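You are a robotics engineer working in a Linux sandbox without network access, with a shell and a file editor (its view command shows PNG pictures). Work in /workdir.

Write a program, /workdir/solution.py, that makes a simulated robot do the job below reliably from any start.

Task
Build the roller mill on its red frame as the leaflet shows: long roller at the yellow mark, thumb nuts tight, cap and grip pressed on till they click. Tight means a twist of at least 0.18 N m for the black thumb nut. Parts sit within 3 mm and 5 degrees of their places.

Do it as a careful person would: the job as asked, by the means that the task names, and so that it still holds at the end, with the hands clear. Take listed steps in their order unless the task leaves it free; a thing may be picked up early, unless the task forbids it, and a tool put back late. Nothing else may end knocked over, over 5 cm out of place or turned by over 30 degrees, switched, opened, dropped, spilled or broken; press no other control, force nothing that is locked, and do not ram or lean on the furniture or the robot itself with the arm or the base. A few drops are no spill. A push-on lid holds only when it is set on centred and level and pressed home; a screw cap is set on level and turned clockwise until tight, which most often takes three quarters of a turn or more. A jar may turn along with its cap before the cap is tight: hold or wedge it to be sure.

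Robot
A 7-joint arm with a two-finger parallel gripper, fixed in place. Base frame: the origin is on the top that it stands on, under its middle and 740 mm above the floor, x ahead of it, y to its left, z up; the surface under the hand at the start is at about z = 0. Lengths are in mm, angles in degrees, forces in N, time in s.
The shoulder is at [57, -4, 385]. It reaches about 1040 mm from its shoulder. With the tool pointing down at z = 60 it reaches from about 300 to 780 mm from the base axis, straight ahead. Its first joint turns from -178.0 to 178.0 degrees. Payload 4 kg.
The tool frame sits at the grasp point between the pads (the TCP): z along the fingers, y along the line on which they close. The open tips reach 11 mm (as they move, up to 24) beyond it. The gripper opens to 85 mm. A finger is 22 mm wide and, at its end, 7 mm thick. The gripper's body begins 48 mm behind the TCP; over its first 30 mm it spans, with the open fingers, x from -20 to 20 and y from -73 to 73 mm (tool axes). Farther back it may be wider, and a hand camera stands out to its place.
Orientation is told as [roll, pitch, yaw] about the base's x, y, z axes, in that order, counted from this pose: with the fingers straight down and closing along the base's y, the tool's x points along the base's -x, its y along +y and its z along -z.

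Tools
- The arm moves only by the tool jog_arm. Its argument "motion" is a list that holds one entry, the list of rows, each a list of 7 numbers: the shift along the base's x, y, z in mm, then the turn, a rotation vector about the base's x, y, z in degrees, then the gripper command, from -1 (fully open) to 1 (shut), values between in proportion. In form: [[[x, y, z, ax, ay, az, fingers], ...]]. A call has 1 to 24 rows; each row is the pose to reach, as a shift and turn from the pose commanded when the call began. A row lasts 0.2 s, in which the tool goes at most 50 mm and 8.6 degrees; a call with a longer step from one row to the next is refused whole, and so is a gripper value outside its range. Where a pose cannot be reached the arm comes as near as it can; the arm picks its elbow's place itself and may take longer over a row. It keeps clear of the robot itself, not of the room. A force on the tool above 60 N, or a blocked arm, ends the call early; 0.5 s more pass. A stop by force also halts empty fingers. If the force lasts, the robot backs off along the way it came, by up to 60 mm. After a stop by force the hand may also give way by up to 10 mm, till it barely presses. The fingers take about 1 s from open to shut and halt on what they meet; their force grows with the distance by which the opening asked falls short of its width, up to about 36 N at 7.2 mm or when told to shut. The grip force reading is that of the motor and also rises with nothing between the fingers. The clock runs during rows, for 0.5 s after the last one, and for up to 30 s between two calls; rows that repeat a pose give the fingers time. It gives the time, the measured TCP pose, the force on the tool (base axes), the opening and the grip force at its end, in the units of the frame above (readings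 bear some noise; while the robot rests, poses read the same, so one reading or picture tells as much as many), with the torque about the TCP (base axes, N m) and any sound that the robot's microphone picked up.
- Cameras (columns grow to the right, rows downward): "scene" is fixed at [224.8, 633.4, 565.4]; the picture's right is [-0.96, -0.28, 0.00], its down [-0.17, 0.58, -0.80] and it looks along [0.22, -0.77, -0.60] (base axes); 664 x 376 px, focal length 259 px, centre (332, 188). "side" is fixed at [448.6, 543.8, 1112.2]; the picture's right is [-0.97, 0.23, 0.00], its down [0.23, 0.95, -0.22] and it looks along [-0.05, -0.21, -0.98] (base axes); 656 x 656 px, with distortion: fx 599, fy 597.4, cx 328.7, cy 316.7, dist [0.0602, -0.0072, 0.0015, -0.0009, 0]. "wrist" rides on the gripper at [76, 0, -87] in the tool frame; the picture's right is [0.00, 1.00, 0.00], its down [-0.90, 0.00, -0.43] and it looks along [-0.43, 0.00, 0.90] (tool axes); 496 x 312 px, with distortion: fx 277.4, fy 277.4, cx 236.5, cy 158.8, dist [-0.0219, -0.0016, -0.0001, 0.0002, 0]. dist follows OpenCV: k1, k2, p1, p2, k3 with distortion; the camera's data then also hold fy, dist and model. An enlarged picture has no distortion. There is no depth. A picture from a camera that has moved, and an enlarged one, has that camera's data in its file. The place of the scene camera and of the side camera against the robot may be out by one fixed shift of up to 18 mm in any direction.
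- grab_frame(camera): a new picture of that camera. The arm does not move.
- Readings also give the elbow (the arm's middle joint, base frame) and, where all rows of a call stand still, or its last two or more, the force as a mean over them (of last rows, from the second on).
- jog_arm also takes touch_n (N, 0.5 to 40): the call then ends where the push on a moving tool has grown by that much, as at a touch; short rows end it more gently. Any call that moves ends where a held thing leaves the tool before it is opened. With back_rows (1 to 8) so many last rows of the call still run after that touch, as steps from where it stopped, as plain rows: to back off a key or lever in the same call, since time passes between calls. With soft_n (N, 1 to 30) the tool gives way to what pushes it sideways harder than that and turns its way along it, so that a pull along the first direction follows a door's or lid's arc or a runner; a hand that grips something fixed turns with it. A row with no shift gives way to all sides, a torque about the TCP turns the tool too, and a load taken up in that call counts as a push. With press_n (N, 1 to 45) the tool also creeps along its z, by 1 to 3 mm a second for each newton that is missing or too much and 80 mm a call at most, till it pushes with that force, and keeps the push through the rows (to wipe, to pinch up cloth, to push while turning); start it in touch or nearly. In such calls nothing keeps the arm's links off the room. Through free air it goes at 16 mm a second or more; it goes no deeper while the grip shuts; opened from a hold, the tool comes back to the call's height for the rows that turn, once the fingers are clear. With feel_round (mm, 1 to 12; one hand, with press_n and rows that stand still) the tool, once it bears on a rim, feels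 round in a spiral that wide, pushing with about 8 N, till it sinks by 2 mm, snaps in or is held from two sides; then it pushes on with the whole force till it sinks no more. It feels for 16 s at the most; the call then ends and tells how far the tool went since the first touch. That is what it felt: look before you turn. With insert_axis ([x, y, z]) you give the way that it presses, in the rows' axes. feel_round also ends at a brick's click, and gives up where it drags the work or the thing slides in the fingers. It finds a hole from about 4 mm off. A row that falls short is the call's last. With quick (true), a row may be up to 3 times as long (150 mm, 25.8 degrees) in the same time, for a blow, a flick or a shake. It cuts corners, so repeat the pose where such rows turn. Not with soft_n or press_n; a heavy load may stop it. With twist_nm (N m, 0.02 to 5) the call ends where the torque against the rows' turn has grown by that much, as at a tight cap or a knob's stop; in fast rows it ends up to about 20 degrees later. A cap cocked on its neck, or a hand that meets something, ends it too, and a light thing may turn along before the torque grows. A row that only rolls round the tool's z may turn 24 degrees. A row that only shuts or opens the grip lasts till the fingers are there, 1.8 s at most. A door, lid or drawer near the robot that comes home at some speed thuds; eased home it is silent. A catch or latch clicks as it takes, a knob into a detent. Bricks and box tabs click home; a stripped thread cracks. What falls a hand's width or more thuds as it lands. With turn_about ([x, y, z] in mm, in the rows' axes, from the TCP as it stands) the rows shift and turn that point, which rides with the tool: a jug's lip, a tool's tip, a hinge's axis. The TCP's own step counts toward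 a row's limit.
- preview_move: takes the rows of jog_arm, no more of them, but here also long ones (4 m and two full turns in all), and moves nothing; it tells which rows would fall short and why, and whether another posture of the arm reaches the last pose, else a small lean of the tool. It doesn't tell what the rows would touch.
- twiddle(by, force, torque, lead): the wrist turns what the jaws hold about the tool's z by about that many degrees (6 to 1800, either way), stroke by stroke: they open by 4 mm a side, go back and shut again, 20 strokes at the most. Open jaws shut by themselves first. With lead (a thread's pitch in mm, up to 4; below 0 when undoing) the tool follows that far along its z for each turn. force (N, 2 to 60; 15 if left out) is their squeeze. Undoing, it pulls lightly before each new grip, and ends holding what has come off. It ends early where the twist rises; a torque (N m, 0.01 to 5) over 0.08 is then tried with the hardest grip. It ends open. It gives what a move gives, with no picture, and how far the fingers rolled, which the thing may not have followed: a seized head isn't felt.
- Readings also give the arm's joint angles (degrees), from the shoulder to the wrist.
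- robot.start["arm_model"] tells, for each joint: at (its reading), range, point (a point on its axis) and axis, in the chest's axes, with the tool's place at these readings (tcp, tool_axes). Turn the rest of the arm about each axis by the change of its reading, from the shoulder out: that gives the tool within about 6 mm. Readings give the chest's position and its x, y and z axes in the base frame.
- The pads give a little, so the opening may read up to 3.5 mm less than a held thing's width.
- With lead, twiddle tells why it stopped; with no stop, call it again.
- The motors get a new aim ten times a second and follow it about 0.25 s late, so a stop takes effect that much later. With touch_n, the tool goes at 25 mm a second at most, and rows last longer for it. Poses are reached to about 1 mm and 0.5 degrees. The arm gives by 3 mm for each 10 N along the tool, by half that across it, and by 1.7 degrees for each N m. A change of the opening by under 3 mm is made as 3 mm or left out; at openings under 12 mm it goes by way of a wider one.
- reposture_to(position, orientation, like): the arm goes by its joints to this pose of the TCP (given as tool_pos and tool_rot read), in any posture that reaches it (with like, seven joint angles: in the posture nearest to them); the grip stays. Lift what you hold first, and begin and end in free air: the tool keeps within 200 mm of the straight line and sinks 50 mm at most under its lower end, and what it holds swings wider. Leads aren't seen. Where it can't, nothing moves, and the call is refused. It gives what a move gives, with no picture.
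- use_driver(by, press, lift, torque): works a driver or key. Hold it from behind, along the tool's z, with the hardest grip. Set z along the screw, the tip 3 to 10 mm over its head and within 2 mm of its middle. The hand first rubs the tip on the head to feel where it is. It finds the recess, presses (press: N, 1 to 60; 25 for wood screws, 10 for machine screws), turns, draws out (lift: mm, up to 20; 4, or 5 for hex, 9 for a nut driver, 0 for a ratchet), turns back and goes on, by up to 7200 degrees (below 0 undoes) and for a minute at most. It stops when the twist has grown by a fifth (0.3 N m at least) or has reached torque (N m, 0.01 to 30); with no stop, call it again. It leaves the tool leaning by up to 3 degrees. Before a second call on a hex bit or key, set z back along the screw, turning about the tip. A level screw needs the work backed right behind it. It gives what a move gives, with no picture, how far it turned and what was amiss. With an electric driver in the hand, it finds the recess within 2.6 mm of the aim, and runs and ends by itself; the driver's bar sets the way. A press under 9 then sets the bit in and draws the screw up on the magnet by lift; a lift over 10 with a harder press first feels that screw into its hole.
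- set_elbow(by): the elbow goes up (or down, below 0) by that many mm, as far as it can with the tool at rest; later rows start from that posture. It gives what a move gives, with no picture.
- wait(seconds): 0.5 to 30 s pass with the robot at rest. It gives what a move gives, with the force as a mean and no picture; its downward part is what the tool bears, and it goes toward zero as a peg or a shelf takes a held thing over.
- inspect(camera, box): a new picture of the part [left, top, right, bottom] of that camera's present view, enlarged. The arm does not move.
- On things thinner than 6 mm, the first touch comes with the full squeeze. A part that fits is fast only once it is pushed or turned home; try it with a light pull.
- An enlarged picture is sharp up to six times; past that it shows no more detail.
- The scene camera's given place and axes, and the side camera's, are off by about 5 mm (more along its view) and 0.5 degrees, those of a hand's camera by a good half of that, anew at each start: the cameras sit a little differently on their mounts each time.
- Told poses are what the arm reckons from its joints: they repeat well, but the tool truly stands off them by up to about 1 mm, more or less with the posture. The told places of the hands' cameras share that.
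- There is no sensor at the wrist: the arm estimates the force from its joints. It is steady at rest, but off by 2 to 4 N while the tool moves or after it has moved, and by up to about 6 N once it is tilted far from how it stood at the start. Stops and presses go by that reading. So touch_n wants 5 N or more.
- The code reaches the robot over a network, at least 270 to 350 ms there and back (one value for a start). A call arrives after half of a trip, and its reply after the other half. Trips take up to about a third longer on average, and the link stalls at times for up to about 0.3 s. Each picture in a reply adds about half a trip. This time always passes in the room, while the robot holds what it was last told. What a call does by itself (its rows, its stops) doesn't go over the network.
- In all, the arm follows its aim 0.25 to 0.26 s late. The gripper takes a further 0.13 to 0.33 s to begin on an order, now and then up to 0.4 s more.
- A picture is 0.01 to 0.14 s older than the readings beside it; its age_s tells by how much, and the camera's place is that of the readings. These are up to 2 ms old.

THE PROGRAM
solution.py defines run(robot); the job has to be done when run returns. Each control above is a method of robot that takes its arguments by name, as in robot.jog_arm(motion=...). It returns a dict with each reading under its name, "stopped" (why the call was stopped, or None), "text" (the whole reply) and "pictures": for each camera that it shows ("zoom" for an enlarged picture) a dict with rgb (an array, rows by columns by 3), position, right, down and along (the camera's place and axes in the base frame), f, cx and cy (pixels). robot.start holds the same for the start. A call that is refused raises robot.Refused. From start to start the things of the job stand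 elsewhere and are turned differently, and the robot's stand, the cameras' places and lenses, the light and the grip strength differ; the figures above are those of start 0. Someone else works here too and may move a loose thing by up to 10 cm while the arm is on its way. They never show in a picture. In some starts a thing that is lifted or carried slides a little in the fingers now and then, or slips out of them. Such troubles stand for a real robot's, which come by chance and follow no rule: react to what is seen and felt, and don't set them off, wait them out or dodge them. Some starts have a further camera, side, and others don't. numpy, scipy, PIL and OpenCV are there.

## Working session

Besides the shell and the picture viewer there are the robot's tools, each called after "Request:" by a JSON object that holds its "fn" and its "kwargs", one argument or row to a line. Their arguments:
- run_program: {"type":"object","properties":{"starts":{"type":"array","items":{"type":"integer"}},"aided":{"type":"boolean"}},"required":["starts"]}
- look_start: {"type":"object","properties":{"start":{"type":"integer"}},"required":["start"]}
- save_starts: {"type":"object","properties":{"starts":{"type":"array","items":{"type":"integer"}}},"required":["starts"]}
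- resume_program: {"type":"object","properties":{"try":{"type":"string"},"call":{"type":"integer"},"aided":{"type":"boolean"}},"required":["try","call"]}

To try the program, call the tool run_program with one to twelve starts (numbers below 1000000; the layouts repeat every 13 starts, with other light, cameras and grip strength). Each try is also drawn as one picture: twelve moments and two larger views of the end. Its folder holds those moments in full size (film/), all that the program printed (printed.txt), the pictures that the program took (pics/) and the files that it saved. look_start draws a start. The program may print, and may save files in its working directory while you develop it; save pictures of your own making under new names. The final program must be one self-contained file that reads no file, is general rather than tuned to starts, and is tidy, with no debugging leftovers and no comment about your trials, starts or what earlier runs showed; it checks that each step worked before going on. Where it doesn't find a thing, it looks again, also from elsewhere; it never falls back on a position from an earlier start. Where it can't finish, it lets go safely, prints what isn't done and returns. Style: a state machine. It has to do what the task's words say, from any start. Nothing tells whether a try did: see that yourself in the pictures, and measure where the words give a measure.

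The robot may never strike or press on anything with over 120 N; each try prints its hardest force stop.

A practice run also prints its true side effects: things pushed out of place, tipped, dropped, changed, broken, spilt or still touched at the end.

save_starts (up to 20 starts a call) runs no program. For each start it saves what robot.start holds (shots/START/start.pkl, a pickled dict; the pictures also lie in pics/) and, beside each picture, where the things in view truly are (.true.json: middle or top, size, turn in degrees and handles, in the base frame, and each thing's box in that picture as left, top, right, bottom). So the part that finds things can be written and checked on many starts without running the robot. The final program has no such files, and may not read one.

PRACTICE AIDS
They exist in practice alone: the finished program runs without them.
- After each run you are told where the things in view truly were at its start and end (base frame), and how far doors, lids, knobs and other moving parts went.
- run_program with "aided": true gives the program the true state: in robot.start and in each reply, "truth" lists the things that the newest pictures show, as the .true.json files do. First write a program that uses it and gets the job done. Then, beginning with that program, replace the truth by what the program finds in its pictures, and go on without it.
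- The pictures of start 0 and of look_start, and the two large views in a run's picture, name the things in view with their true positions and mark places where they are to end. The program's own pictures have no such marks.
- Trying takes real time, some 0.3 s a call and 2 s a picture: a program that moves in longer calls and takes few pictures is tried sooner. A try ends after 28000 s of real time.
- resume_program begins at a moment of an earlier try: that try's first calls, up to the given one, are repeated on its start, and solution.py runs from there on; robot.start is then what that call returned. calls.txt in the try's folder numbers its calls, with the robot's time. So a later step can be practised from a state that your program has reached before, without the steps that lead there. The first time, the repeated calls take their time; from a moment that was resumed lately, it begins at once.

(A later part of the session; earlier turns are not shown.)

```bash
cd /workdir && cat src/h_*
```

```text
# ---------------------------------------------------------------- finding things

SURVEY_DISTANCE = 460.0
FAINT_MATCH, SURE_MATCH = 0.2, 0.62  # between these shares, a new find has to be seen from a second side too
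ON_TOP = (3, 3, 0.1, 0, 0, 4)  # how far a resting thing may be from where it is thought to be


@dataclass
class Find:
    thing: Thing
    score: float
    view: View


def ranked(finds):
    return sorted(finds, key=lambda find: -find.score)


def same(a, b):
    return a.kind is b.kind and norm(a.middle - b.middle) < 12 and abs(a.tilt - b.tilt) < 20


def opened(mask, size):
    return cv2.morphologyEx(mask.astype(np.uint8), cv2.MORPH_OPEN, np.ones((size, size), np.uint8)) > 0


def patches(mask):
    """The connected patches of a mask, largest first."""
    count, labels, stats, _ = cv2.connectedComponentsWithStats(mask.astype(np.uint8))
    return [labels == k for k in sorted(range(1, count), key=lambda k: -stats[k, cv2.CC_STAT_AREA])[:40]]


def silhouette(view, shape, pose):
    mask = np.zeros(view.size[::-1], np.uint8)
    for hull in shape.hulls:
        cv2.fillConvexPoly(mask, cv2.convexHull(np.rint(view.project(apply(pose, hull))).astype(np.int32)), 1)
    return mask > 0


def lies(kind, rest):
    """The turns about the upright at which a resting thing has to be tried."""
    period = kind.period if abs(rest[2, 2]) > 0.99 else 360
    return steps(0, period, np.clip(420 / norm(kind.size), 3, 14))[:-1] if period else [0]


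def in_sight(view, world):
    """The pixels in which a loose thing may show, and those of them that should show the table if none does."""
    bare = ~view.covered(world.blockers() + view.hand, 0)
    return bare | view.covered([(top.kind.shape, top.pose) for top in world.tops()], 0), bare


def likeness(view, sight, thing):
    """How well the colours within a thing's outline suit it, and those round it the table, from 0 to 1."""
    (free, bare), kind, mask = sight, thing.kind, silhouette(view, thing.kind.shape, thing.pose)
    inner = view.blueness[mask & free]
    if len(inner) <= 0.45 * mask.sum() or not view.covers(view.project(thing.corners), -5).all():
        return 0.0
    coloured = np.mean(inner < -0.2) if kind.warm else np.mean(inner > -0.3)
    if kind.black:
        coloured *= np.mean(view.rgb[mask & free][:, 2] < 0.85 * np.median(view.rgb[..., 2]))
    solid = 1 if kind in MIRRORS and thing.tilt < 45 else np.mean(inner < 0.3)
    weight = 0.92 if thing.tilt > 150 else 1.3 if kind in MIRRORS and thing.tilt > 80 and bare[mask].all() else 1
    outside = cv2.distanceTransform(np.uint8(~mask), cv2.DIST_L2, 3) * norm(thing.middle - view.eye) / view.focal
    fringe = np.mean((bare & (view.blueness < 0.15))[(outside > 2) & (outside < 5)])
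    return np.prod(np.minimum(1, (coloured + 0.25, solid + 0.25, 1.1 - 1.2 * fringe))) * weight


def recognise(view, point, reach, kinds, world):
    """The things that may rest within reach (mm) of where a picture shows a point, best first."""
    blockers, sight, pixel, finds = world.blockers(), in_sight(view, world), view.project(point)[0], []
    for kind, rest in [(kind, rest) for kind in kinds for rest in kind.rests]:
        height = apply(rest, kind.middle)[2]
        levels = {world.level(view.on_level(pixel, height + 14) + reach * heading(a)) for a in range(0, 360, 45)}
        slid = []
        for level, yaw in product(levels | {0.0}, lies(kind, rest)):
            pose = shift(*view.on_level(pixel, level + height) - UP * height) @ spin(z=yaw) @ rest
            score, pose = slide(view, kind.shape, pose, reach + 0.25 * norm(kind.size), blur=2.0)
            if world.bears(Thing(kind, pose), level):
                slid.append((score, pose))
        for _, pose in sorted(slid, key=lambda pair: -pair[0])[:3]:
            pose, match = locate([view], kind.shape, pose, (2, 2, 0.5, 0, 0, 6), blockers)
            thing = Thing(kind, pose)
            finds.append(Find(thing, match * likeness(view, sight, thing), view))
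    return ranked(finds)


def reconsider(finds, second, world):
    """What the finds at one place turn out to be with a picture from a second side; the thing may lean or lie on something."""
    blockers, sight = world.blockers(), in_sight(second, world)

    def fitted(find, pose, spread, bonus):
        pose, match = locate([find.view, second], find.thing.kind.shape, pose, (*spread, 0.7, 0.7, 0.7), blockers, COARSE)
        thing = Thing(find.thing.kind, pose)
        return Find(thing, (match * likeness(second, sight, thing) + bonus) * (thing.corners[:, 2].min() > -3), second)

    resting = ranked(fitted(find, find.thing.pose, ON_TOP, 0) for find in finds)
    if resting[0].score > SURE_MATCH:
        return resting[0]
    leans = [np.eye(4)] + [spin(*lean * heading(a)) for lean, a in product((16, 34), range(0, 360, 45))]
    slid = [(*triangulate((find.view, second), find.thing.kind.shape, turned_about(find.thing.pose, find.thing.middle, lean),
                          (8, 25), blockers), find) for find, lean in product(finds, leans)]
    leaning = [fitted(find, pose, (3, 3, 3, 6, 6, 6), -0.07) for _, pose, find in sorted(slid, key=lambda each: -each[0])[:14]]
    return ranked(resting + leaning)[0]


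class Finder:
    def __init__(self, robot, world, arm, camera):
        self.robot, self.world, self.arm, self.camera = robot, world, arm, camera
        self.blue = 0.4  # the table's blueness
        self.leads = []  # places that are worth a second look
        self.doubtful = []  # for each place, the finds that a second look has yet to bear out
        self.likely = []  # finds that it left in some doubt: they count only where nothing better turns up
        self.mistaken = []  # things that it did not bear out

    def table_in_scene(self):
        """The middle of the table within the arm's reach, as the fixed camera shows it."""
        view = View(self.robot.start["pictures"]["scene"])
        points = view.ground[opened(view.blueness > 0.22, 5) & ~view.covered(self.world.blockers(), 25)]
        cells = np.unique(np.rint(points[abs(norm(points) - 520) < 220] / 30), axis=0) * 30
        return cells.mean(0) if len(cells) else self.arm.pose[:3, 3] * (1, 1, 0)

    def overview(self):
        """A wide picture, which also tells how far the table reaches."""
        view = self.camera.look()
        free = ~view.covered(view.hand + self.world.blockers(), 5) & (norm(view.ground - view.eye) < 1200)
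        blue = view.blueness[free & (view.blueness > 0.2)]
        if len(blue) > 10000:
            self.blue = float(np.median(blue))
        for patch in patches(opened(free & (view.blueness > 0.65 * self.blue), 5)):
            if patch.sum() > 1500:
                self.world.add_table(view.ground[patch])
        return view

    def unexplained(self, view, odd):
        """Those of the odd pixels that lie within the table's outline and show no known thing."""
        ground = view.ground[::2, ::2]
        outline = self.world.table[:, :2]
        inside = np.ones(ground.shape[:2], bool)
        for a, b in zip(outline, np.roll(outline, -1, axis=0)):
            inside &= (ground[..., :2] - a) @ unit((a[1] - b[1], b[0] - a[0])) > 5
        return opened(odd & inside.repeat(2, 0).repeat(2, 1) & ~view.covered(view.hand + self.world.blockers(), 3.5), 3)

    def survey(self, focus, study, done, slant=8.0):
        """Looks over the table, from the focus outward, and studies each picture until done() holds."""
        grid = np.array([(x, y, 0.0) for x, y in product(range(-870, 900, 30), repeat=2) if np.hypot(x, y) < 920])
        target, visited, self.leads, pictures = focus * (1, 1, 0), [], [], 0
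        while not done() and target is not None and pictures < 20:
            visited.append(target)
            grid = grid[norm(grid - target) > 45]
            if self.camera.go_see(target, SURVEY_DISTANCE, slant):
                view, pictures = self.overview(), pictures + 1
                study(view)
                screens = view.hand + self.world.blockers(*self.world.loose(), *self.world.tops())
                grid = grid[~view.covers(view.project(grid), 30) | (norm(grid - view.eye) > 650)
                            | hidden(screens, grid, view.eye, 8)]
            todo = grid[self.world.inside_table(grid) > 10]
            todo = todo[~hidden([(STAND.shape, np.eye(4))], todo, (0, 0, 1e5))]
            settled = np.array(visited + [thing.middle * (1, 1, 0) for thing in self.world.loose()])
            target = min((lead for lead in self.leads if norm(settled - lead).min() > 40), key=lambda lead: norm(lead - focus), default=None)
            if len(todo) and (target is None or norm(target - focus) > 200):
                target = todo[np.argmax((norm(todo[:, None] - todo) < 160) @ np.exp(-norm(todo - focus) / 250))]
        return done()

    def find_parts(self, view, kinds):
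        """Recognises what stands out from the table in a wide picture; what stays unclear becomes a lead."""
        tensor = view.field(1.0)
        edgy = cv2.dilate(np.uint8(tensor[..., 0] + tensor[..., 1] > 5), np.ones((5, 5), np.uint8)) > 0
        level = cv2.morphologyEx(cv2.GaussianBlur(view.blueness, (0, 0), 2), cv2.MORPH_CLOSE, np.ones((25, 25), np.uint8))
        odd = edgy & (view.blueness < np.maximum(0.25 * self.blue, np.minimum(level, self.blue) - 0.14))
        cut_off = view.covered(view.hand, 7) | ~np.pad(np.ones(view.size[::-1] - 8, bool), 4)
        for _ in range(30):
            patch = next(iter(patches(self.unexplained(view, odd))), None)
            if patch is None or not kinds():
                break
            points = view.on_level(np.argwhere(patch)[:, ::-1], 10)
            area = patch.sum() * (norm(points.mean(0) - view.eye) / view.focal) ** 2
            if area < 90:
                break
            warm = np.mean(view.blueness[patch] < -0.25)
            coloured = [kind for kind in kinds() if (warm > 0.15 if kind.warm else warm < 0.7)]
            if area > 16000 or norm(points.mean(0)) > 930:
                self.world.clutter.extend(points[::len(points) // 30 + 1])
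                odd &= ~patch
            elif np.any(patch & cut_off) or not self.consider(self.identify(points, coloured)):
                self.leads.append(points.mean(0) * (1, 1, 0))
                odd &= ~patch
        self.confirm(kinds)

    def identify(self, points, kinds):
        """Looks closely at the place of these points; gives the likeliest finds there."""
        finds, reach = [], 0.5 * norm(np.ptp(points, axis=0))
        for small, margin in ((True, 22), (False, 72)):
            sized = [kind for kind in kinds if (kind.size.max() < 50) == small]
            if sized and not (finds and finds[0].score > 0.55):
                finds = ranked(finds + recognise(self.camera.look(points, margin), points.mean(0), reach, sized, self.world))
        note("  identify", finds[0].view.number if finds else None, points.mean(0), [(f.thing.kind.name, round(f.thing.tilt), round(float(f.score), 2)) for f in finds[:9:2]])  #D
        return [find for find in finds if find.score > FAINT_MATCH and not any(same(find.thing, other) for other in self.mistaken)][:5]

    def consider(self, finds):
        """Takes in a sure find that stands free, and keeps the others for a second look; tells whether it took one in."""
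        if finds and finds[0].score > SURE_MATCH and self.world.clearance(finds[0].thing.corners, enough=8, table=False) >= 8:
            return self.add(finds[0])
        self.doubtful += [finds] if finds else []
        return False

    def add(self, find):
        """Takes a find into the world, in place of less sure ones that it would be inside of; tells whether it did."""
        thing, rivals = find.thing, self.world.near(find.thing, -3)
        if self.world.holds_something(thing.middle) or any(rival.score > find.score for rival in rivals):
            return False
        thing.score, self.world.things = find.score, [other for other in self.world.things if other not in rivals]
        if thing.kind in SHAFT_ENDS and thing.tilt < 10:
            ends = {kind: self.shaft_end(Thing(kind, thing.pose), (1, 1, 0.5, 0, 0, 6))[1] for kind in SHAFT_ENDS}
            thing.kind = max(ends, key=ends.get)
            note("    ends", list(ends.values()))  #D
        if thing.kind.reversible and thing.tilt > 90:
            thing.pose = thing.upended
        self.world.things.append(thing)
        note("found", thing.kind.name, thing.middle, thing.tilt, find.score, [r.kind.name for r in rivals] or "")  #D
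        return True

    def confirm(self, kinds):
        """Looks at the doubtful finds from a second side, the likeliest first, and takes in those that it bears out."""
        doubtful, self.doubtful = sorted(self.doubtful, key=lambda finds: -finds[0].score), []
        for finds in doubtful:
            finds = [find for find in finds if find.thing.kind in kinds() and not self.world.holds_something(find.thing.middle)]
            place = finds[0].thing.middle if finds else None
            if finds and self.camera.go_see(place, SURVEY_DISTANCE, 25, bearing(place - finds[0].view.eye) + 110):
                second = self.camera.look(finds[0].thing.corners, 28)
                more = recognise(second, place, 15, {find.thing.kind for find in finds}, self.world)[:3]
                find = reconsider(finds + [Find(each.thing, 0, finds[0].view) for each in more], second, self.world)
                note("  second look", finds[0].view.number, second.number, find.thing.kind.name, find.thing.middle, "tilt", find.thing.tilt, "score", find.score, "from", finds[0].score)  #D
                if find.score < CLEAR_MATCH or not self.add(find):
                    self.mistaken += [each.thing for each in finds]
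                    self.likely += [find] if find.score > WEAK_MATCH else []

    def take_in_likely(self, kinds, least):
        likely, self.likely = ranked(self.likely), [find for find in self.likely if find.score <= least]
        for find in likely:
            if find.score > least and find.thing.kind in kinds():
                self.add(find)

    def forget_moved(self):
        """Forgets the parts on the table that are no longer in their places, where a fallen one may lie instead."""
        for thing in sorted(self.world.loose(), key=lambda thing: bearing(thing.middle)):
            if not self.world.level(thing.middle) and self.camera.go_see(thing.middle, SURVEY_DISTANCE, 12) and not self.refit(thing):
                self.world.things.remove(thing)

    def search_tops(self, focus, kinds, slant):
        """Looks for parts that rest on the mill or the tray, where no blue lies behind them."""
        for top in sorted(self.world.tops(), key=lambda top: norm((top.middle - focus)[:2])):
            if kinds() and self.camera.go_see(top.pose[:3, 3], SURVEY_DISTANCE, slant):
                low, high = top.kind.shape.blocks[0]
                cells = product(steps(low[0] + 20, high[0] - 20, 60), steps(low[1] + 20, high[1] - 20, 60), [high[2] + 10])
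                places = [self.identify(apply(top.pose, np.add(cell, [(-25, -25, 0), (25, 25, 0)])), kinds()) for cell in cells]
                self.doubtful = sorted(filter(None, places), key=lambda finds: -finds[0].score)[:4]
                self.confirm(kinds)

    def shaft_end(self, roller, spread):
        """The pose of a standing roller as the hexagon of its shaft shows it, and the match."""
        shape = SHAFT_ENDS[roller.kind]
        view = self.camera.look(apply(roller.pose, shape.points), 6, 7)
        blockers = self.world.blockers(roller)
        return best(locate_near(view, shape, roller.pose @ spin(z=yaw), spread, blockers) for yaw in range(-30, 30, 10))

    def refit(self, thing, spread=ON_TOP):
        """Looks at a thing again and corrects its pose; tells whether it is still there."""
        shape, blockers = thing.kind.shape, self.world.blockers(thing)
        view = self.camera.look(thing.corners, 12)
        starts = [thing.pose] + [slide(view, shape, thing.pose @ spin(z=yaw), 9, blockers, 2.0)[1]
                                 for yaw in (range(-30, 30, 10) if thing.kind is GEAR else [0])]
        pose, match = best(locate([view], shape, start, spread, blockers, COARSE[1:]) for start in starts)
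        if 180 in thing.kind.tilts and abs(wrap(thing.tilt, 90)) < 5:
            upended = slide(view, shape, Thing(thing.kind, pose).upended, 9, blockers, 2.0)[1]
            other, other_match = locate([view], shape, upended, spread, blockers, COARSE[1:])
            note("  upended", other_match, "as it is", match)  #D
            if other_match > match + 0.03:
                pose, match = other, other_match
        note("  refit", view.number, thing.kind.name, "match", match, "by", apply(pose, thing.kind.middle) - thing.middle, rotvec(pose @ inverse(thing.pose)))  #D
        expected = thing.kind in MIRRORS or thing.score > CLEAR_MATCH and norm((pose - thing.pose)[:3, 3]) < 1.5
        there = match > (WEAK_MATCH if expected else GOOD_MATCH)
        if there:
            thing.pose = pose
        return there

    def refit_load(self):
        """Measures how the load sits in the fingers, also where it has slid or swung; tells whether it is seen."""
        arm, thing = self.arm, self.arm.load
        shape, blockers = thing.kind.shape, self.world.blockers(thing)
        spread = (1.5, 0.4, 0.4, 0.5, 1.5, 4 if thing.kind is GEAR else 1)
        view = self.camera.look(thing.corners, 8, 7)
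        fits = [locate([view], shape, shift(z=-slid) @ thing.pose, spread, blockers, COARSE, arm.pose) for slid in (0, 2.5, 5)]
        pose, match = max(fits, key=lambda fit: fit[1] + 0.05 * (fit is fits[0]))
        if match < 0.55:
            note("  load poor", view.number, match)  #D
            wide, pads = self.camera.look(thing.corners, 30, 3), shift(z=tip(arm.gap) - 8)
            starts = [arm.pose @ shift(x, 0, z) @ pads @ spin(y=turn) @ inverse(pads) @ arm.hold
                      for x, z, turn in product((0, -4, 4), (0, -4, 4, 8), (0, -5, 5, -10, 10, -16, 16, -24, 24))]
            starts += [shift(z=-slid) @ thing.pose for slid in np.arange(12, 0.3 * thing.kind.size[2], 4)]
            rough = sorted((locate([wide], shape, start, (3, 0.3, 3, 0.3, 4, 1), blockers, COARSE[:6], arm.pose) for start in starts),
                           key=lambda pair: -pair[1])
            fits = [locate([view, wide], shape, start, spread, blockers, COARSE[2:], arm.pose) for start, _ in rough[:5]]
            pose, match = max([(pose, match + 0.04)] + fits, key=lambda fit: fit[1] - angle_between(fit[0][:3, 2], thing.pose[:3, 2]) / 120)
        note("  load", view.number, thing.kind.name, "match", match, "by", (apply(pose, thing.kind.middle) - thing.middle) @ arm.pose[:3, :3], rotvec(pose @ inverse(thing.pose)) @ arm.pose[:3, :3], "gap", arm.gap, "F", arm.force[2])  #D
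        if match > WEAK_MATCH:
            thing.pose, arm.hold = pose, inverse(arm.pose) @ pose
        return match > WEAK_MATCH

    def find_board(self, kind, view):
        """Looks for the frame or the tray among the large warm patches of a picture."""
        found, spread = [], (5, 5, 5 if kind is FRAME else 0.02, 0, 0, 3)
        for patch in patches(self.unexplained(view, view.blueness < -0.3))[:3]:
            spot = view.on_level(np.argwhere(patch)[:, ::-1].mean(0), 25) * (1, 1, 0)
            if patch.sum() * (norm(spot - view.eye) / view.focal) ** 2 > 9000:
                slid = [slide(view, kind.shape, shift(*spot) @ spin(z=yaw), 90) for yaw in range(0, 360, 3)]
                for _, pose in sorted(slid, key=lambda pair: -pair[0])[:6]:
                    pose = slide(view, kind.shape, pose, 10)[1]
                    found.append(locate([view], kind.shape, pose, spread))
        pose, match = best(found)
        note("board", kind.name, sorted(round(m, 2) for _, m in found))  #D
        if match < 0.4 or not view.covers(view.project(pose[:3, 3]), 30)[0]:
            return None
        close = self.camera.look(apply(pose, kind.corners), 8)
        turns = [locate([close], kind.shape, pose @ spin(z=yaw), spread, reaches=COARSE) for yaw in (0, 180)]
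        if kind is FRAME:
            colours = [sample(close.rgb, close.project(apply(pose, MARK)))[:, 0].mean(0) + 10 for pose, _ in turns]
            pose, match = turns[int(np.argmax([green / blue for _, green, blue in colours]))]
        else:
            pose, match = best(turns)
        note("  close", pose[:3, 3], bearing(pose[:3, 0]), [m for _, m in turns])  #D
        if match < 0.35:
            return None
        self.world.things.append(Thing(kind, pose, loose=False))
        return self.world.things[-1]

    def check_tray(self):
        """Forgets the tray and what stood on it if it is no longer where it was."""
        world, tray = self.world, self.world.one(TRAY)
        if tray and self.camera.go_see(tray.middle, SURVEY_DISTANCE, 12):
            on_it = [thing for thing in world.loose() if world.level(thing.middle) == world.level(tray.middle)]
            if not self.refit(tray):
                world.things = [thing for thing in world.things if thing not in (tray, *on_it)]
                world.unknown_below = 160.0

    def calibrate(self):
        """Finds how the camera sits on the hand, from the finger pads and from the frame seen from all sides.

        Gives the wide pictures that were taken on the way.
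        """
        frame, camera, arm = self.world.one(FRAME), self.camera, self.arm
        pads, frames, wide = [], [], []
        for opening in (66, 24):
            arm.grip(opening)
            shape = pad_sides(arm.gap)
            pads.append([(camera.look(), shape), (camera.look(apply(arm.pose, shape.points), 10), shape)])
            for view, _ in pads[-1]:
                view.hand = []
        arm.grip(WIDE_OPEN)
        for turn in (0, 90, 180, 270):
            if camera.go_see(frame.pose[:3, 3], SURVEY_DISTANCE, 25, bearing(frame.pose[:3, 0]) + turn):
                wide.append(self.overview())
                frames.append([(wide[-1], FRAME.shape), (camera.look(frame.corners, 10), FRAME.shape)])
        camera.correction, frame.pose, match = mounting(pads, frames, camera.mount, frame.pose)
        if match < WEAK_MATCH:
            raise Trouble("the camera could not be calibrated")
        for view in wide:
            view.correct(camera.correction)
        return wide

    def find_leaflet(self, views):
        """Finds the leaflet behind the frame by its outline against the table."""
        frame = self.world.one(FRAME).pose
        outlines = [view.two_tone(view.blueness > 0.45 * self.blue) for view in views]
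        front = max(outlines, key=lambda view: -view.pose[:3, 2] @ frame[:3, 1])
        seeds = [frame @ shift(x, y) @ spin(z=yaw) @ spin(x=LEAFLET_LEAN)
                 for x, y, yaw in product(range(-160, 161, 80), range(-300, -130, 40), range(-18, 19, 3))]
        slid = sorted((slide(front, LEAFLET.shape, seed, 45, blur=2.5) for seed in seeds), key=lambda pair: -pair[0])
        found = [locate(outlines, LEAFLET.shape, pose, (20, 20, 0, 1, 0, 4), self.world.blockers(), COARSE, frame)
                 for _, pose in slid[:8]]
        pose, match = best(found)
        note("leaflet", (inverse(frame) @ pose)[:3, 3], rotvec(inverse(frame) @ pose), [round(m, 2) for _, m in found])  #D
        if match > 0.15:
            self.world.things.append(Thing(LEAFLET, pose, loose=False))


def mounting(pads, frames, mount, frame_pose):
    """The camera's correction and the frame's pose that agree best with these (wide, enlarged) pairs of pictures."""
    def on_hand(correction):
        return lambda values: inverse(mount @ correction @ nudge(values[:6]))

    def on_table(told, k):
        return lambda values: (inverse(told @ correction @ nudge(values[:6]))
                               @ shift(*values[12 + 3 * k:15 + 3 * k]) @ frame_pose @ nudge(values[6:12]))

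    tries = []
    for start in product(steps(-7.5, 7.5, 3), steps(-6, 6, 3), steps(-10, 10, 5)):
        values, matches = adjust([(*wide, on_hand(shift(*start)), ()) for wide, _ in pads], [3, 3, 3, 0.02, 0.02, 0.05])
        tries.append((np.mean(matches), shift(*start) @ nudge(values)))
    correction = max(tries, key=lambda pair: pair[0])[1]
    note("pads", sorted(round(m, 2) for m, _ in tries)[::-1], correction[:3, 3])  #D
    spread = np.array([0, 0, 0, 0, 0, 0, 6, 6, 6, 0.05, 0.05, 1] + [0.5] * 3 * len(frames)) + 1e-3
    for which, reaches in ((0, COARSE), (0, COARSE[4:]), (1, COARSE[3:])):
        terms = [(*pair[which], on_hand(correction), ()) for pair in pads]
        terms += [(*pair[which], on_table(pair[which][0].told, k), ()) for k, pair in enumerate(frames)]
        values, matches = adjust(terms, spread, reaches)
        correction, frame_pose = correction @ nudge(values[:6]), frame_pose @ nudge(values[6:12])
        spread[:6] = 1, 1, 1, 0.3, 0.3, 0.3
        note("mounting", correction[:3, 3], rotvec(correction), frame_pose[:3, 3], rotvec(frame_pose), np.array(matches), values[12:])  #D
    return correction, frame_pose, min(np.mean(matches[:len(pads)]), np.mean(matches[len(pads):]))
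```

```bash
cd /workdir && cat src/f_* src/j_* src/k_*
```

```text
# ---------------------------------------------------------------- what is known of the room

FREE_AIR = 18.0  # the room that hand and load keep on their long ways
LINK_RADIUS = 47.0


class World:
    """The things found so far, and the table as far as it has been seen."""

    def __init__(self):
        self.things = [Thing(STAND, np.eye(4), loose=False)]
        self.table = np.zeros((0, 3))  # its outline, anticlockwise
        self.walls = np.zeros((0, 4))
        self.unknown_below = 290.0  # the height under which unseen things may stand
        self.refused = []  # postures
        self.clutter = []  # places where something was seen that is no part of the job
        self.add_table(STAND.corners * (1, 1, 0))

    def all(self, kind):
        return [thing for thing in self.things if thing.kind is kind]

    def one(self, kind):
        return next(iter(self.all(kind)), None)

    def loose(self, kind=None):
        return [thing for thing in self.things if thing.loose and kind in (None, thing.kind)]

    def tops(self):
        return [thing for kind in (PLATE, FRAME, TRAY) for thing in self.all(kind) if not thing.loose]

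    def blockers(self, *skip):
        return [(thing.kind.shape, thing.pose) for thing in self.things if thing not in skip]

    def add_table(self, points):
        """Widens the known table. Behind the frame and at both ends, what lies beyond it counts as wall."""
        points = np.vstack([self.table, points])
        self.table = points[cv2.convexHull(points[:, :2].astype(np.float32), returnPoints=False).ravel()]
        frame = self.one(FRAME)
        if frame:
            along, front = frame.pose[:3, 0] * (1, 1, 0), frame.pose[:3, 1] * (1, 1, 0)
            self.walls = np.array([[*way, -(self.table @ way).min()] for way in (front, along, -along)])

    def inside_table(self, points):
        """How far each point lies within the table's outline."""
        outline = self.table[:, :2].astype(np.float32)
        return np.array([cv2.pointPolygonTest(outline, (float(x), float(y)), True) for x, y, _ in points])

    def level(self, point):
        """The height of the table, the tray or the mill under this point."""
        for thing in self.tops():
            tops = [high[2] for low, high in thing.kind.shape.blocks[:2]
                    if np.all(abs(apply(inverse(thing.pose), point)[:2] - (low + high)[:2] / 2) < (high - low)[:2] / 2)]
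            if tops:
                return thing.pose[2, 3] + max(tops)
        return 0.0

    def holds_something(self, point):
        return any(thing.kind.shape.distance(apply(inverse(thing.pose), [point]))[0] < 0 for thing in self.things
                   if norm(thing.middle - point) < norm(thing.kind.size))

    def near(self, thing, gap):
        """The other loose things that come closer to a thing than this gap."""
        skin = apply(thing.pose, thing.kind.shape.skin)
        return [other for other in self.loose()
                if other is not thing and other.kind.shape.distance(apply(inverse(other.pose), skin)).min() < gap]

    def bears(self, thing, level):
        """Whether a thing can rest there, at this level, without being inside another one."""
        under = [self.level(thing.middle + 5 * heading(a)) for a in range(0, 360, 90)]
        return level in under and not self.holds_something(thing.middle) and self.inside_table([thing.middle])[0] > 3

    def clearance(self, points, skip=(), wary=0.0, enough=FREE_AIR, table=True):
        """How far the points stay from everything; wary adds to the berth of what is not firmly placed."""
        columns = np.ascontiguousarray(points.T)
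        low, high = columns.min(1), columns.max(1)
        least = min(enough, low[2] - self.unknown_below) if table else enough
        if len(self.walls):
            least = min(least, ((self.walls[:, :3] @ columns).min(1) + self.walls[:, 3]).min() - 9)
        for thing in self.things:
            kind = thing.kind
            berth = kind.berth + (1.5 if thing.loose else 0) + (wary if thing.loose or kind.berth else 0)
            middle, half = thing.middle, abs(thing.pose[:3, :3]) @ kind.size / 2 + max(least + berth, 0)
            if thing not in skip and np.all(middle + half > low) and np.all(middle - half < high):
                near = points[np.all(abs(columns - middle[:, None]) < half[:, None], axis=0)]
                if len(near):
                    least = min(least, kind.shape.distance(apply(inverse(thing.pose), near)).min() - berth)
        return least

    def link_room(self, joints):
        """How far the arm's links stay from everything."""
        if any(abs(joints - refused)[:4].max() < 10 for refused in self.refused):
            return -LINK_RADIUS
        elbow, wrist, tool = skeleton(joints)
        ends = (SHOULDER, elbow), (elbow, wrist), (wrist, apply(tool, (0, 0, -220)))
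        points = np.vstack([np.linspace(a, b, 9)[2:] for a, b in ends])
        return self.clearance(points, enough=LINK_RADIUS + FREE_AIR) - LINK_RADIUS

    def posture(self, *poses):
        """The easiest joint angles for the first pose with which the arm also reaches the others, or None."""
        for swivel in (0, -30, 30, -60, 60, -90, 90):
            joints, strain = postures(np.array(poses), swivel)
            if (np.isfinite(strain).all() and np.all(np.ptp(joints, axis=0) < [70] * 6 + [200])
                    and all(self.link_room(each) >= FREE_AIR - 2 for each in joints)):
                return joints[0]
        return None


def easiness(poses):
    """For each tool pose, the least strain with which the arm reaches it."""
    return np.min([postures(poses, swivel)[1] for swivel in (0, -30, 30, -60, 60, -90, 90)], axis=0)


# ---------------------------------------------------------------- the leaflet's steps

LOOK_HEIGHT = 34.0  # from this far above the mill the camera sees under a held part
CRANK_TURN = 60.0


@dataclass(eq=False)
class Step:
    name: str
    kind: Kind
    at: tuple  # its place on its carrier
    entry: float  # how far above that place it first meets the mill
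    carrier: "Step" = None  # the frame if none
    most_lean: float = 30.0
    sweep: tuple = (0,)  # the turns that the hand makes with it
    thing: Thing = None  # the part, once it is in place
    checked: bool = False  # whether it is known to sit there
    troubles: int = 0


def leaflet_steps():
    def pair(kind, offset, z, entry, **more):
        return [Step(f"{kind.name} at the {side} side", kind, (x, 0, z), entry, **more)
                for side, x in (("marked", offset), ("other", -offset))]

    def on_rollers(name, kind, z, entries, **more):
        return [Step(f"{name} on the {roller.kind.name}", kind, (0, 0, z), entry, roller, **more)
                for roller, entry in zip(rollers, entries)]

    bushes = pair(BUSH, HOLE, 19.8, 10.2)
    rollers = [Step(kind.name, kind, (0, 0, 4.1), 14, bush) for kind, bush in zip((LONG_ROLLER, SHORT_ROLLER), bushes)]
    crank = Step("crank", CRANK, (0, 0, 120), 18, rollers[0], most_lean=23, sweep=(0, -10, 10))
    return [*bushes, *pair(PANEL, SLOT, 30, 11.5), *rollers, *on_rollers("washer", WASHER, 74.3, (64, 45)),
            *pair(TUBE, ROD, 30, 96.3), Step("bearing plate", PLATE, (0, 0, 104), 58),
            *on_rollers("upper bush", BUSH, 82, (56, 37)), *pair(NUT, ROD, 116, 10.3, most_lean=0, sweep=(0, -30, 50, 100, 150)),
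            *on_rollers("gear", GEAR, 100, (38, 19), most_lean=15, sweep=(0, -35, -18, 18, 35)), crank,
            Step("grip", GRIP, (CRANK_PIN, 0, 9), 27, crank, most_lean=7), Step("cap", CAP, (0, 0, 130), 8, rollers[0], most_lean=0)]


# ---------------------------------------------------------------- the mill as it grows

SEEN = 0.3  # the least match of a part that others partly hide
PLAY = {PANEL: (2.2, 2.5), CRANK: (6, 7), GRIP: (9, 9), CAP: (5, 5)}  # how far a part may stand off and lean while the work goes on
WOBBLES = {PANEL: [spin(y=lean) for lean in (0, -3, 3)],
           CAP: [shift(x, y) for x, y in product((0, -2, 2), repeat=2)],
           CRANK: [spin(z=turn) @ spin(y=sag) for turn, sag in product(steps(-12, 12, 3), (0, -2.5, 2.5))],
           GRIP: [turned_about(np.eye(4), (-CRANK_PIN, 0, -9), spin(y=sag, z=turn)) for turn, sag in product((0, -3, 3), (0, 3, 6))]}
TILTS = [spin(*lean * heading(a)) for lean, a in product((5, 10, 15, 20), range(0, 360, 30))]  # of a part that was struck


class Mill:
    def __init__(self, world, camera, finder):
        self.world, self.camera, self.finder = world, camera, finder
        self.steps = leaflet_steps()
        self.home = None  # the frame's pose as the calibration found it

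    @property
    def frame(self):
        return self.world.one(FRAME)

    def next_step(self):
        return next((step for step in self.steps if step.thing is None), None)

    def unchecked(self):
        return [step for step in self.steps if step.thing and not step.checked and self.carrier(step)]

    def doubt(self, *kinds):
        """Has these parts checked again, if the plate does not hold them yet."""
        for step in self.steps:
            step.checked &= step.kind not in kinds or bool(self.built(PLATE))

    def undo(self, step):
        """Takes a step's part for a loose one again; what rides on it is checked once it is back."""
        step.thing.loose, step.thing = True, None
        for other in self.steps:
            other.checked &= other.carrier is not step

    def built(self, kind):
        return [step.thing for step in self.steps if step.kind is kind and step.thing]

    def missing(self):
        """The kinds of which too few are known."""
        return [kind for kind in dict.fromkeys(step.kind for step in self.steps)
                if len(self.world.all(kind)) < sum(step.kind is kind for step in self.steps)]

    def carrier(self, step):
        return step.carrier.thing if step.carrier else self.frame

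    def seats(self, step):
        """The poses in which a step's part is in place. The grip is held so that it can swing with the dipping crank."""
        seat = self.carrier(step).pose @ shift(*step.at) @ spin(z=30 * (step.kind is CRANK))
        if step.kind is CRANK:
            return [min((seat @ spin(z=turn) for turn in range(0, 360, 60)), key=lambda pose: abs(self.crank_error(pose)))]
        turns = (0, -15, 15, 165, 180, 195) if step.kind is GRIP else range(0, 360, step.kind.period or 15)
        return [seat @ spin(z=turn) for turn in turns]

    def yaw(self, pose):
        return bearing((inverse(self.frame.pose) @ pose)[:3, 0])

    def crank_error(self, pose):
        return wrap(self.yaw(pose) - CRANK_TURN)

    def crank_place(self):
        """The crank's pose when it lies level and points as the leaflet shows."""
        seat = self.seats(next(step for step in self.steps if step.kind is CRANK))[0]
        return seat @ spin(z=-self.crank_error(seat))

    def move_by(self, change):
        for thing in [self.frame] + [step.thing for step in self.steps if step.thing]:
            thing.pose = change @ thing.pose

    def outline(self):
        """The shape of the frame, with the plate once that is on, and the things that may hide it."""
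        plates = self.built(PLATE)
        return PLATED_FRAME if plates else FRAME.shape, self.world.blockers(self.frame, *plates)

    def refit(self):
        """Finds the mill anew from where the hand stands, as the arm's own error differs from place to place."""
        view, (shape, blockers) = self.camera.look([self.frame, *self.built(PLATE)][-1].corners, 8), self.outline()
        pose, match = locate([view], shape, self.home, (1, 1, 0.7, 0, 0, 0.3), blockers, COARSE)
        note("  mill", view.number, "match", match, "off home", (pose - self.home)[:3, 3], rotvec(pose @ inverse(self.home))[2])  #D
        if match > SEEN:
            self.move_by(pose @ inverse(self.frame.pose))

    def go_see(self, point, facing=None):
        """Takes the camera close to a point of the mill; tells whether it got there."""
        there = self.camera.go_see(point, 240, 25, facing)
        if there:
            self.refit()
        return there

    def sight(self, step):
        """Looks closely at the hole, slot or pin that takes a step's part."""
        carrier, seat = self.carrier(step), self.seats(step)[0]
        if carrier.kind is CRANK:
            pose, match = self.wobble_fit(self.camera.look(carrier.corners, 12), carrier)
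        elif step.kind is CAP:
            view, blockers = self.camera.look(apply(carrier.pose, CRANKED_END.points), 14, 7), self.world.blockers(carrier, *self.built(CRANK))
            pose, match = locate_near(view, CRANKED_END, carrier.pose, (1, 1, 0, 0, 0, 0), blockers)
        elif carrier.kind in SHAFT_ENDS:
            pose, match = self.finder.shaft_end(carrier, (1, 1, 0, 0, 0, 6))
        else:
            view = self.camera.look(apply(seat, step.kind.corners * (1, 1, 0) + UP * step.entry), 8, 7)
            shape, blockers = self.outline() if carrier is self.frame else (carrier.kind.shape, self.world.blockers(carrier))
            pose, match = locate([view], shape, carrier.pose, (0.5, 0.5, 0, 0, 0, 0), blockers, COARSE[1:])
        note("  sight", len(_LOG["views"]) - 1, carrier.kind.name, "match", match, "by", (pose - carrier.pose)[:3, 3], rotvec(pose @ inverse(carrier.pose))[2])  #D
        if match > SEEN and carrier is self.frame:
            self.move_by(pose @ inverse(carrier.pose))
        elif match > SEEN:
            carrier.pose = pose

    def wobble_fit(self, view, thing):
        """The pose and match of a part that is in place, or nearly: it may stand high, and some can lean or turn."""
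        shape, blockers = thing.kind.shape, self.world.blockers(thing)

        def best_of(starts, spread):
            fits = (locate([view], shape, start, spread, blockers, COARSE[1:], start) for start in starts)
            return best((pose, match - 0.02 * (pose - thing.pose)[2, 3]) for pose, match in fits)

        starts = [thing.pose @ shift(z=high) @ way for high, way in product((0, 4), WOBBLES.get(thing.kind, [np.eye(4)]))]
        fit = best_of(starts, (0.5, 0.5, 0.7, 0.3, 1 if thing.kind in WOBBLES else 0.3, 3))
        if fit[1] < GOOD_MATCH:
            starts = [slide(view, shape, thing.pose, 4, blockers, 2.0)[1]] + [thing.pose @ tilt for tilt in TILTS if thing.kind in SHAFT_ENDS]
            fit = best([fit, best_of(starts, (0.7, 0.7, 0.7, 1, 1, 3))])
        return fit

    def sighting(self, thing):
        """Where a picture shows a part that has been put in place: (whether it sits there, pose, match)."""
        view, kind = self.camera.look(thing.corners, 8), thing.kind
        pose, match = self.wobble_fit(view, thing)
        off, lean = apply(pose, kind.middle) - thing.middle, angle_between(pose[:3, 2], thing.pose[:3, 2])
        note("  check", view.number, kind.name, "match", match, "by", off, rotvec(inverse(thing.pose) @ pose))  #D
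        most_off, most_lean = PLAY.get(kind, (2.2, 5))
        sits = match > SEEN and norm(off[:2]) < most_off and off[2] < 3 and lean < most_lean
        if sits and kind not in (CRANK, GRIP, CAP):
            spread = np.multiply((0.3, 0.3, 0, 0, 0, 3), kind is not PLATE)
            pose = locate([view], kind.shape, thing.pose, spread, self.world.blockers(thing), COARSE[1:])[0]
        return sits, pose, match

    def search_seat(self, step):
        """Looks whether a missing part has fallen onto its own place. If it has slid all the way down, it may stay there."""
        seat, kind = self.seats(step)[0], step.kind
        if self.go_see(apply(seat, UP * step.entry / 2)):
            view = self.camera.look(apply(seat, np.vstack([kind.corners, kind.corners + UP * step.entry])), 10)
            starts = [seat @ shift(z=high) @ spin(z=turn) for high, turn in product(steps(0, step.entry, 3), lies(kind, seat))]
            pose, match = best(locate([view], kind.shape, start, (0.7, 0.7, 1.5, 2, 2, 4), self.world.blockers(), COARSE) for start in starts)
            note("  seat search", view.number, match, (pose - seat)[:3, 3])  #D
            if match > CLEAR_MATCH:
                self.world.things.append(Thing(kind, pose))
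                if apart(pose, nearest(self.seats(step), pose)) < 3 and kind in (BUSH, PANEL, WASHER, TUBE, PLATE):
                    step.thing, step.checked = self.world.things[-1], False
                    step.thing.pose, step.thing.loose = nearest(self.seats(step), pose), False
```

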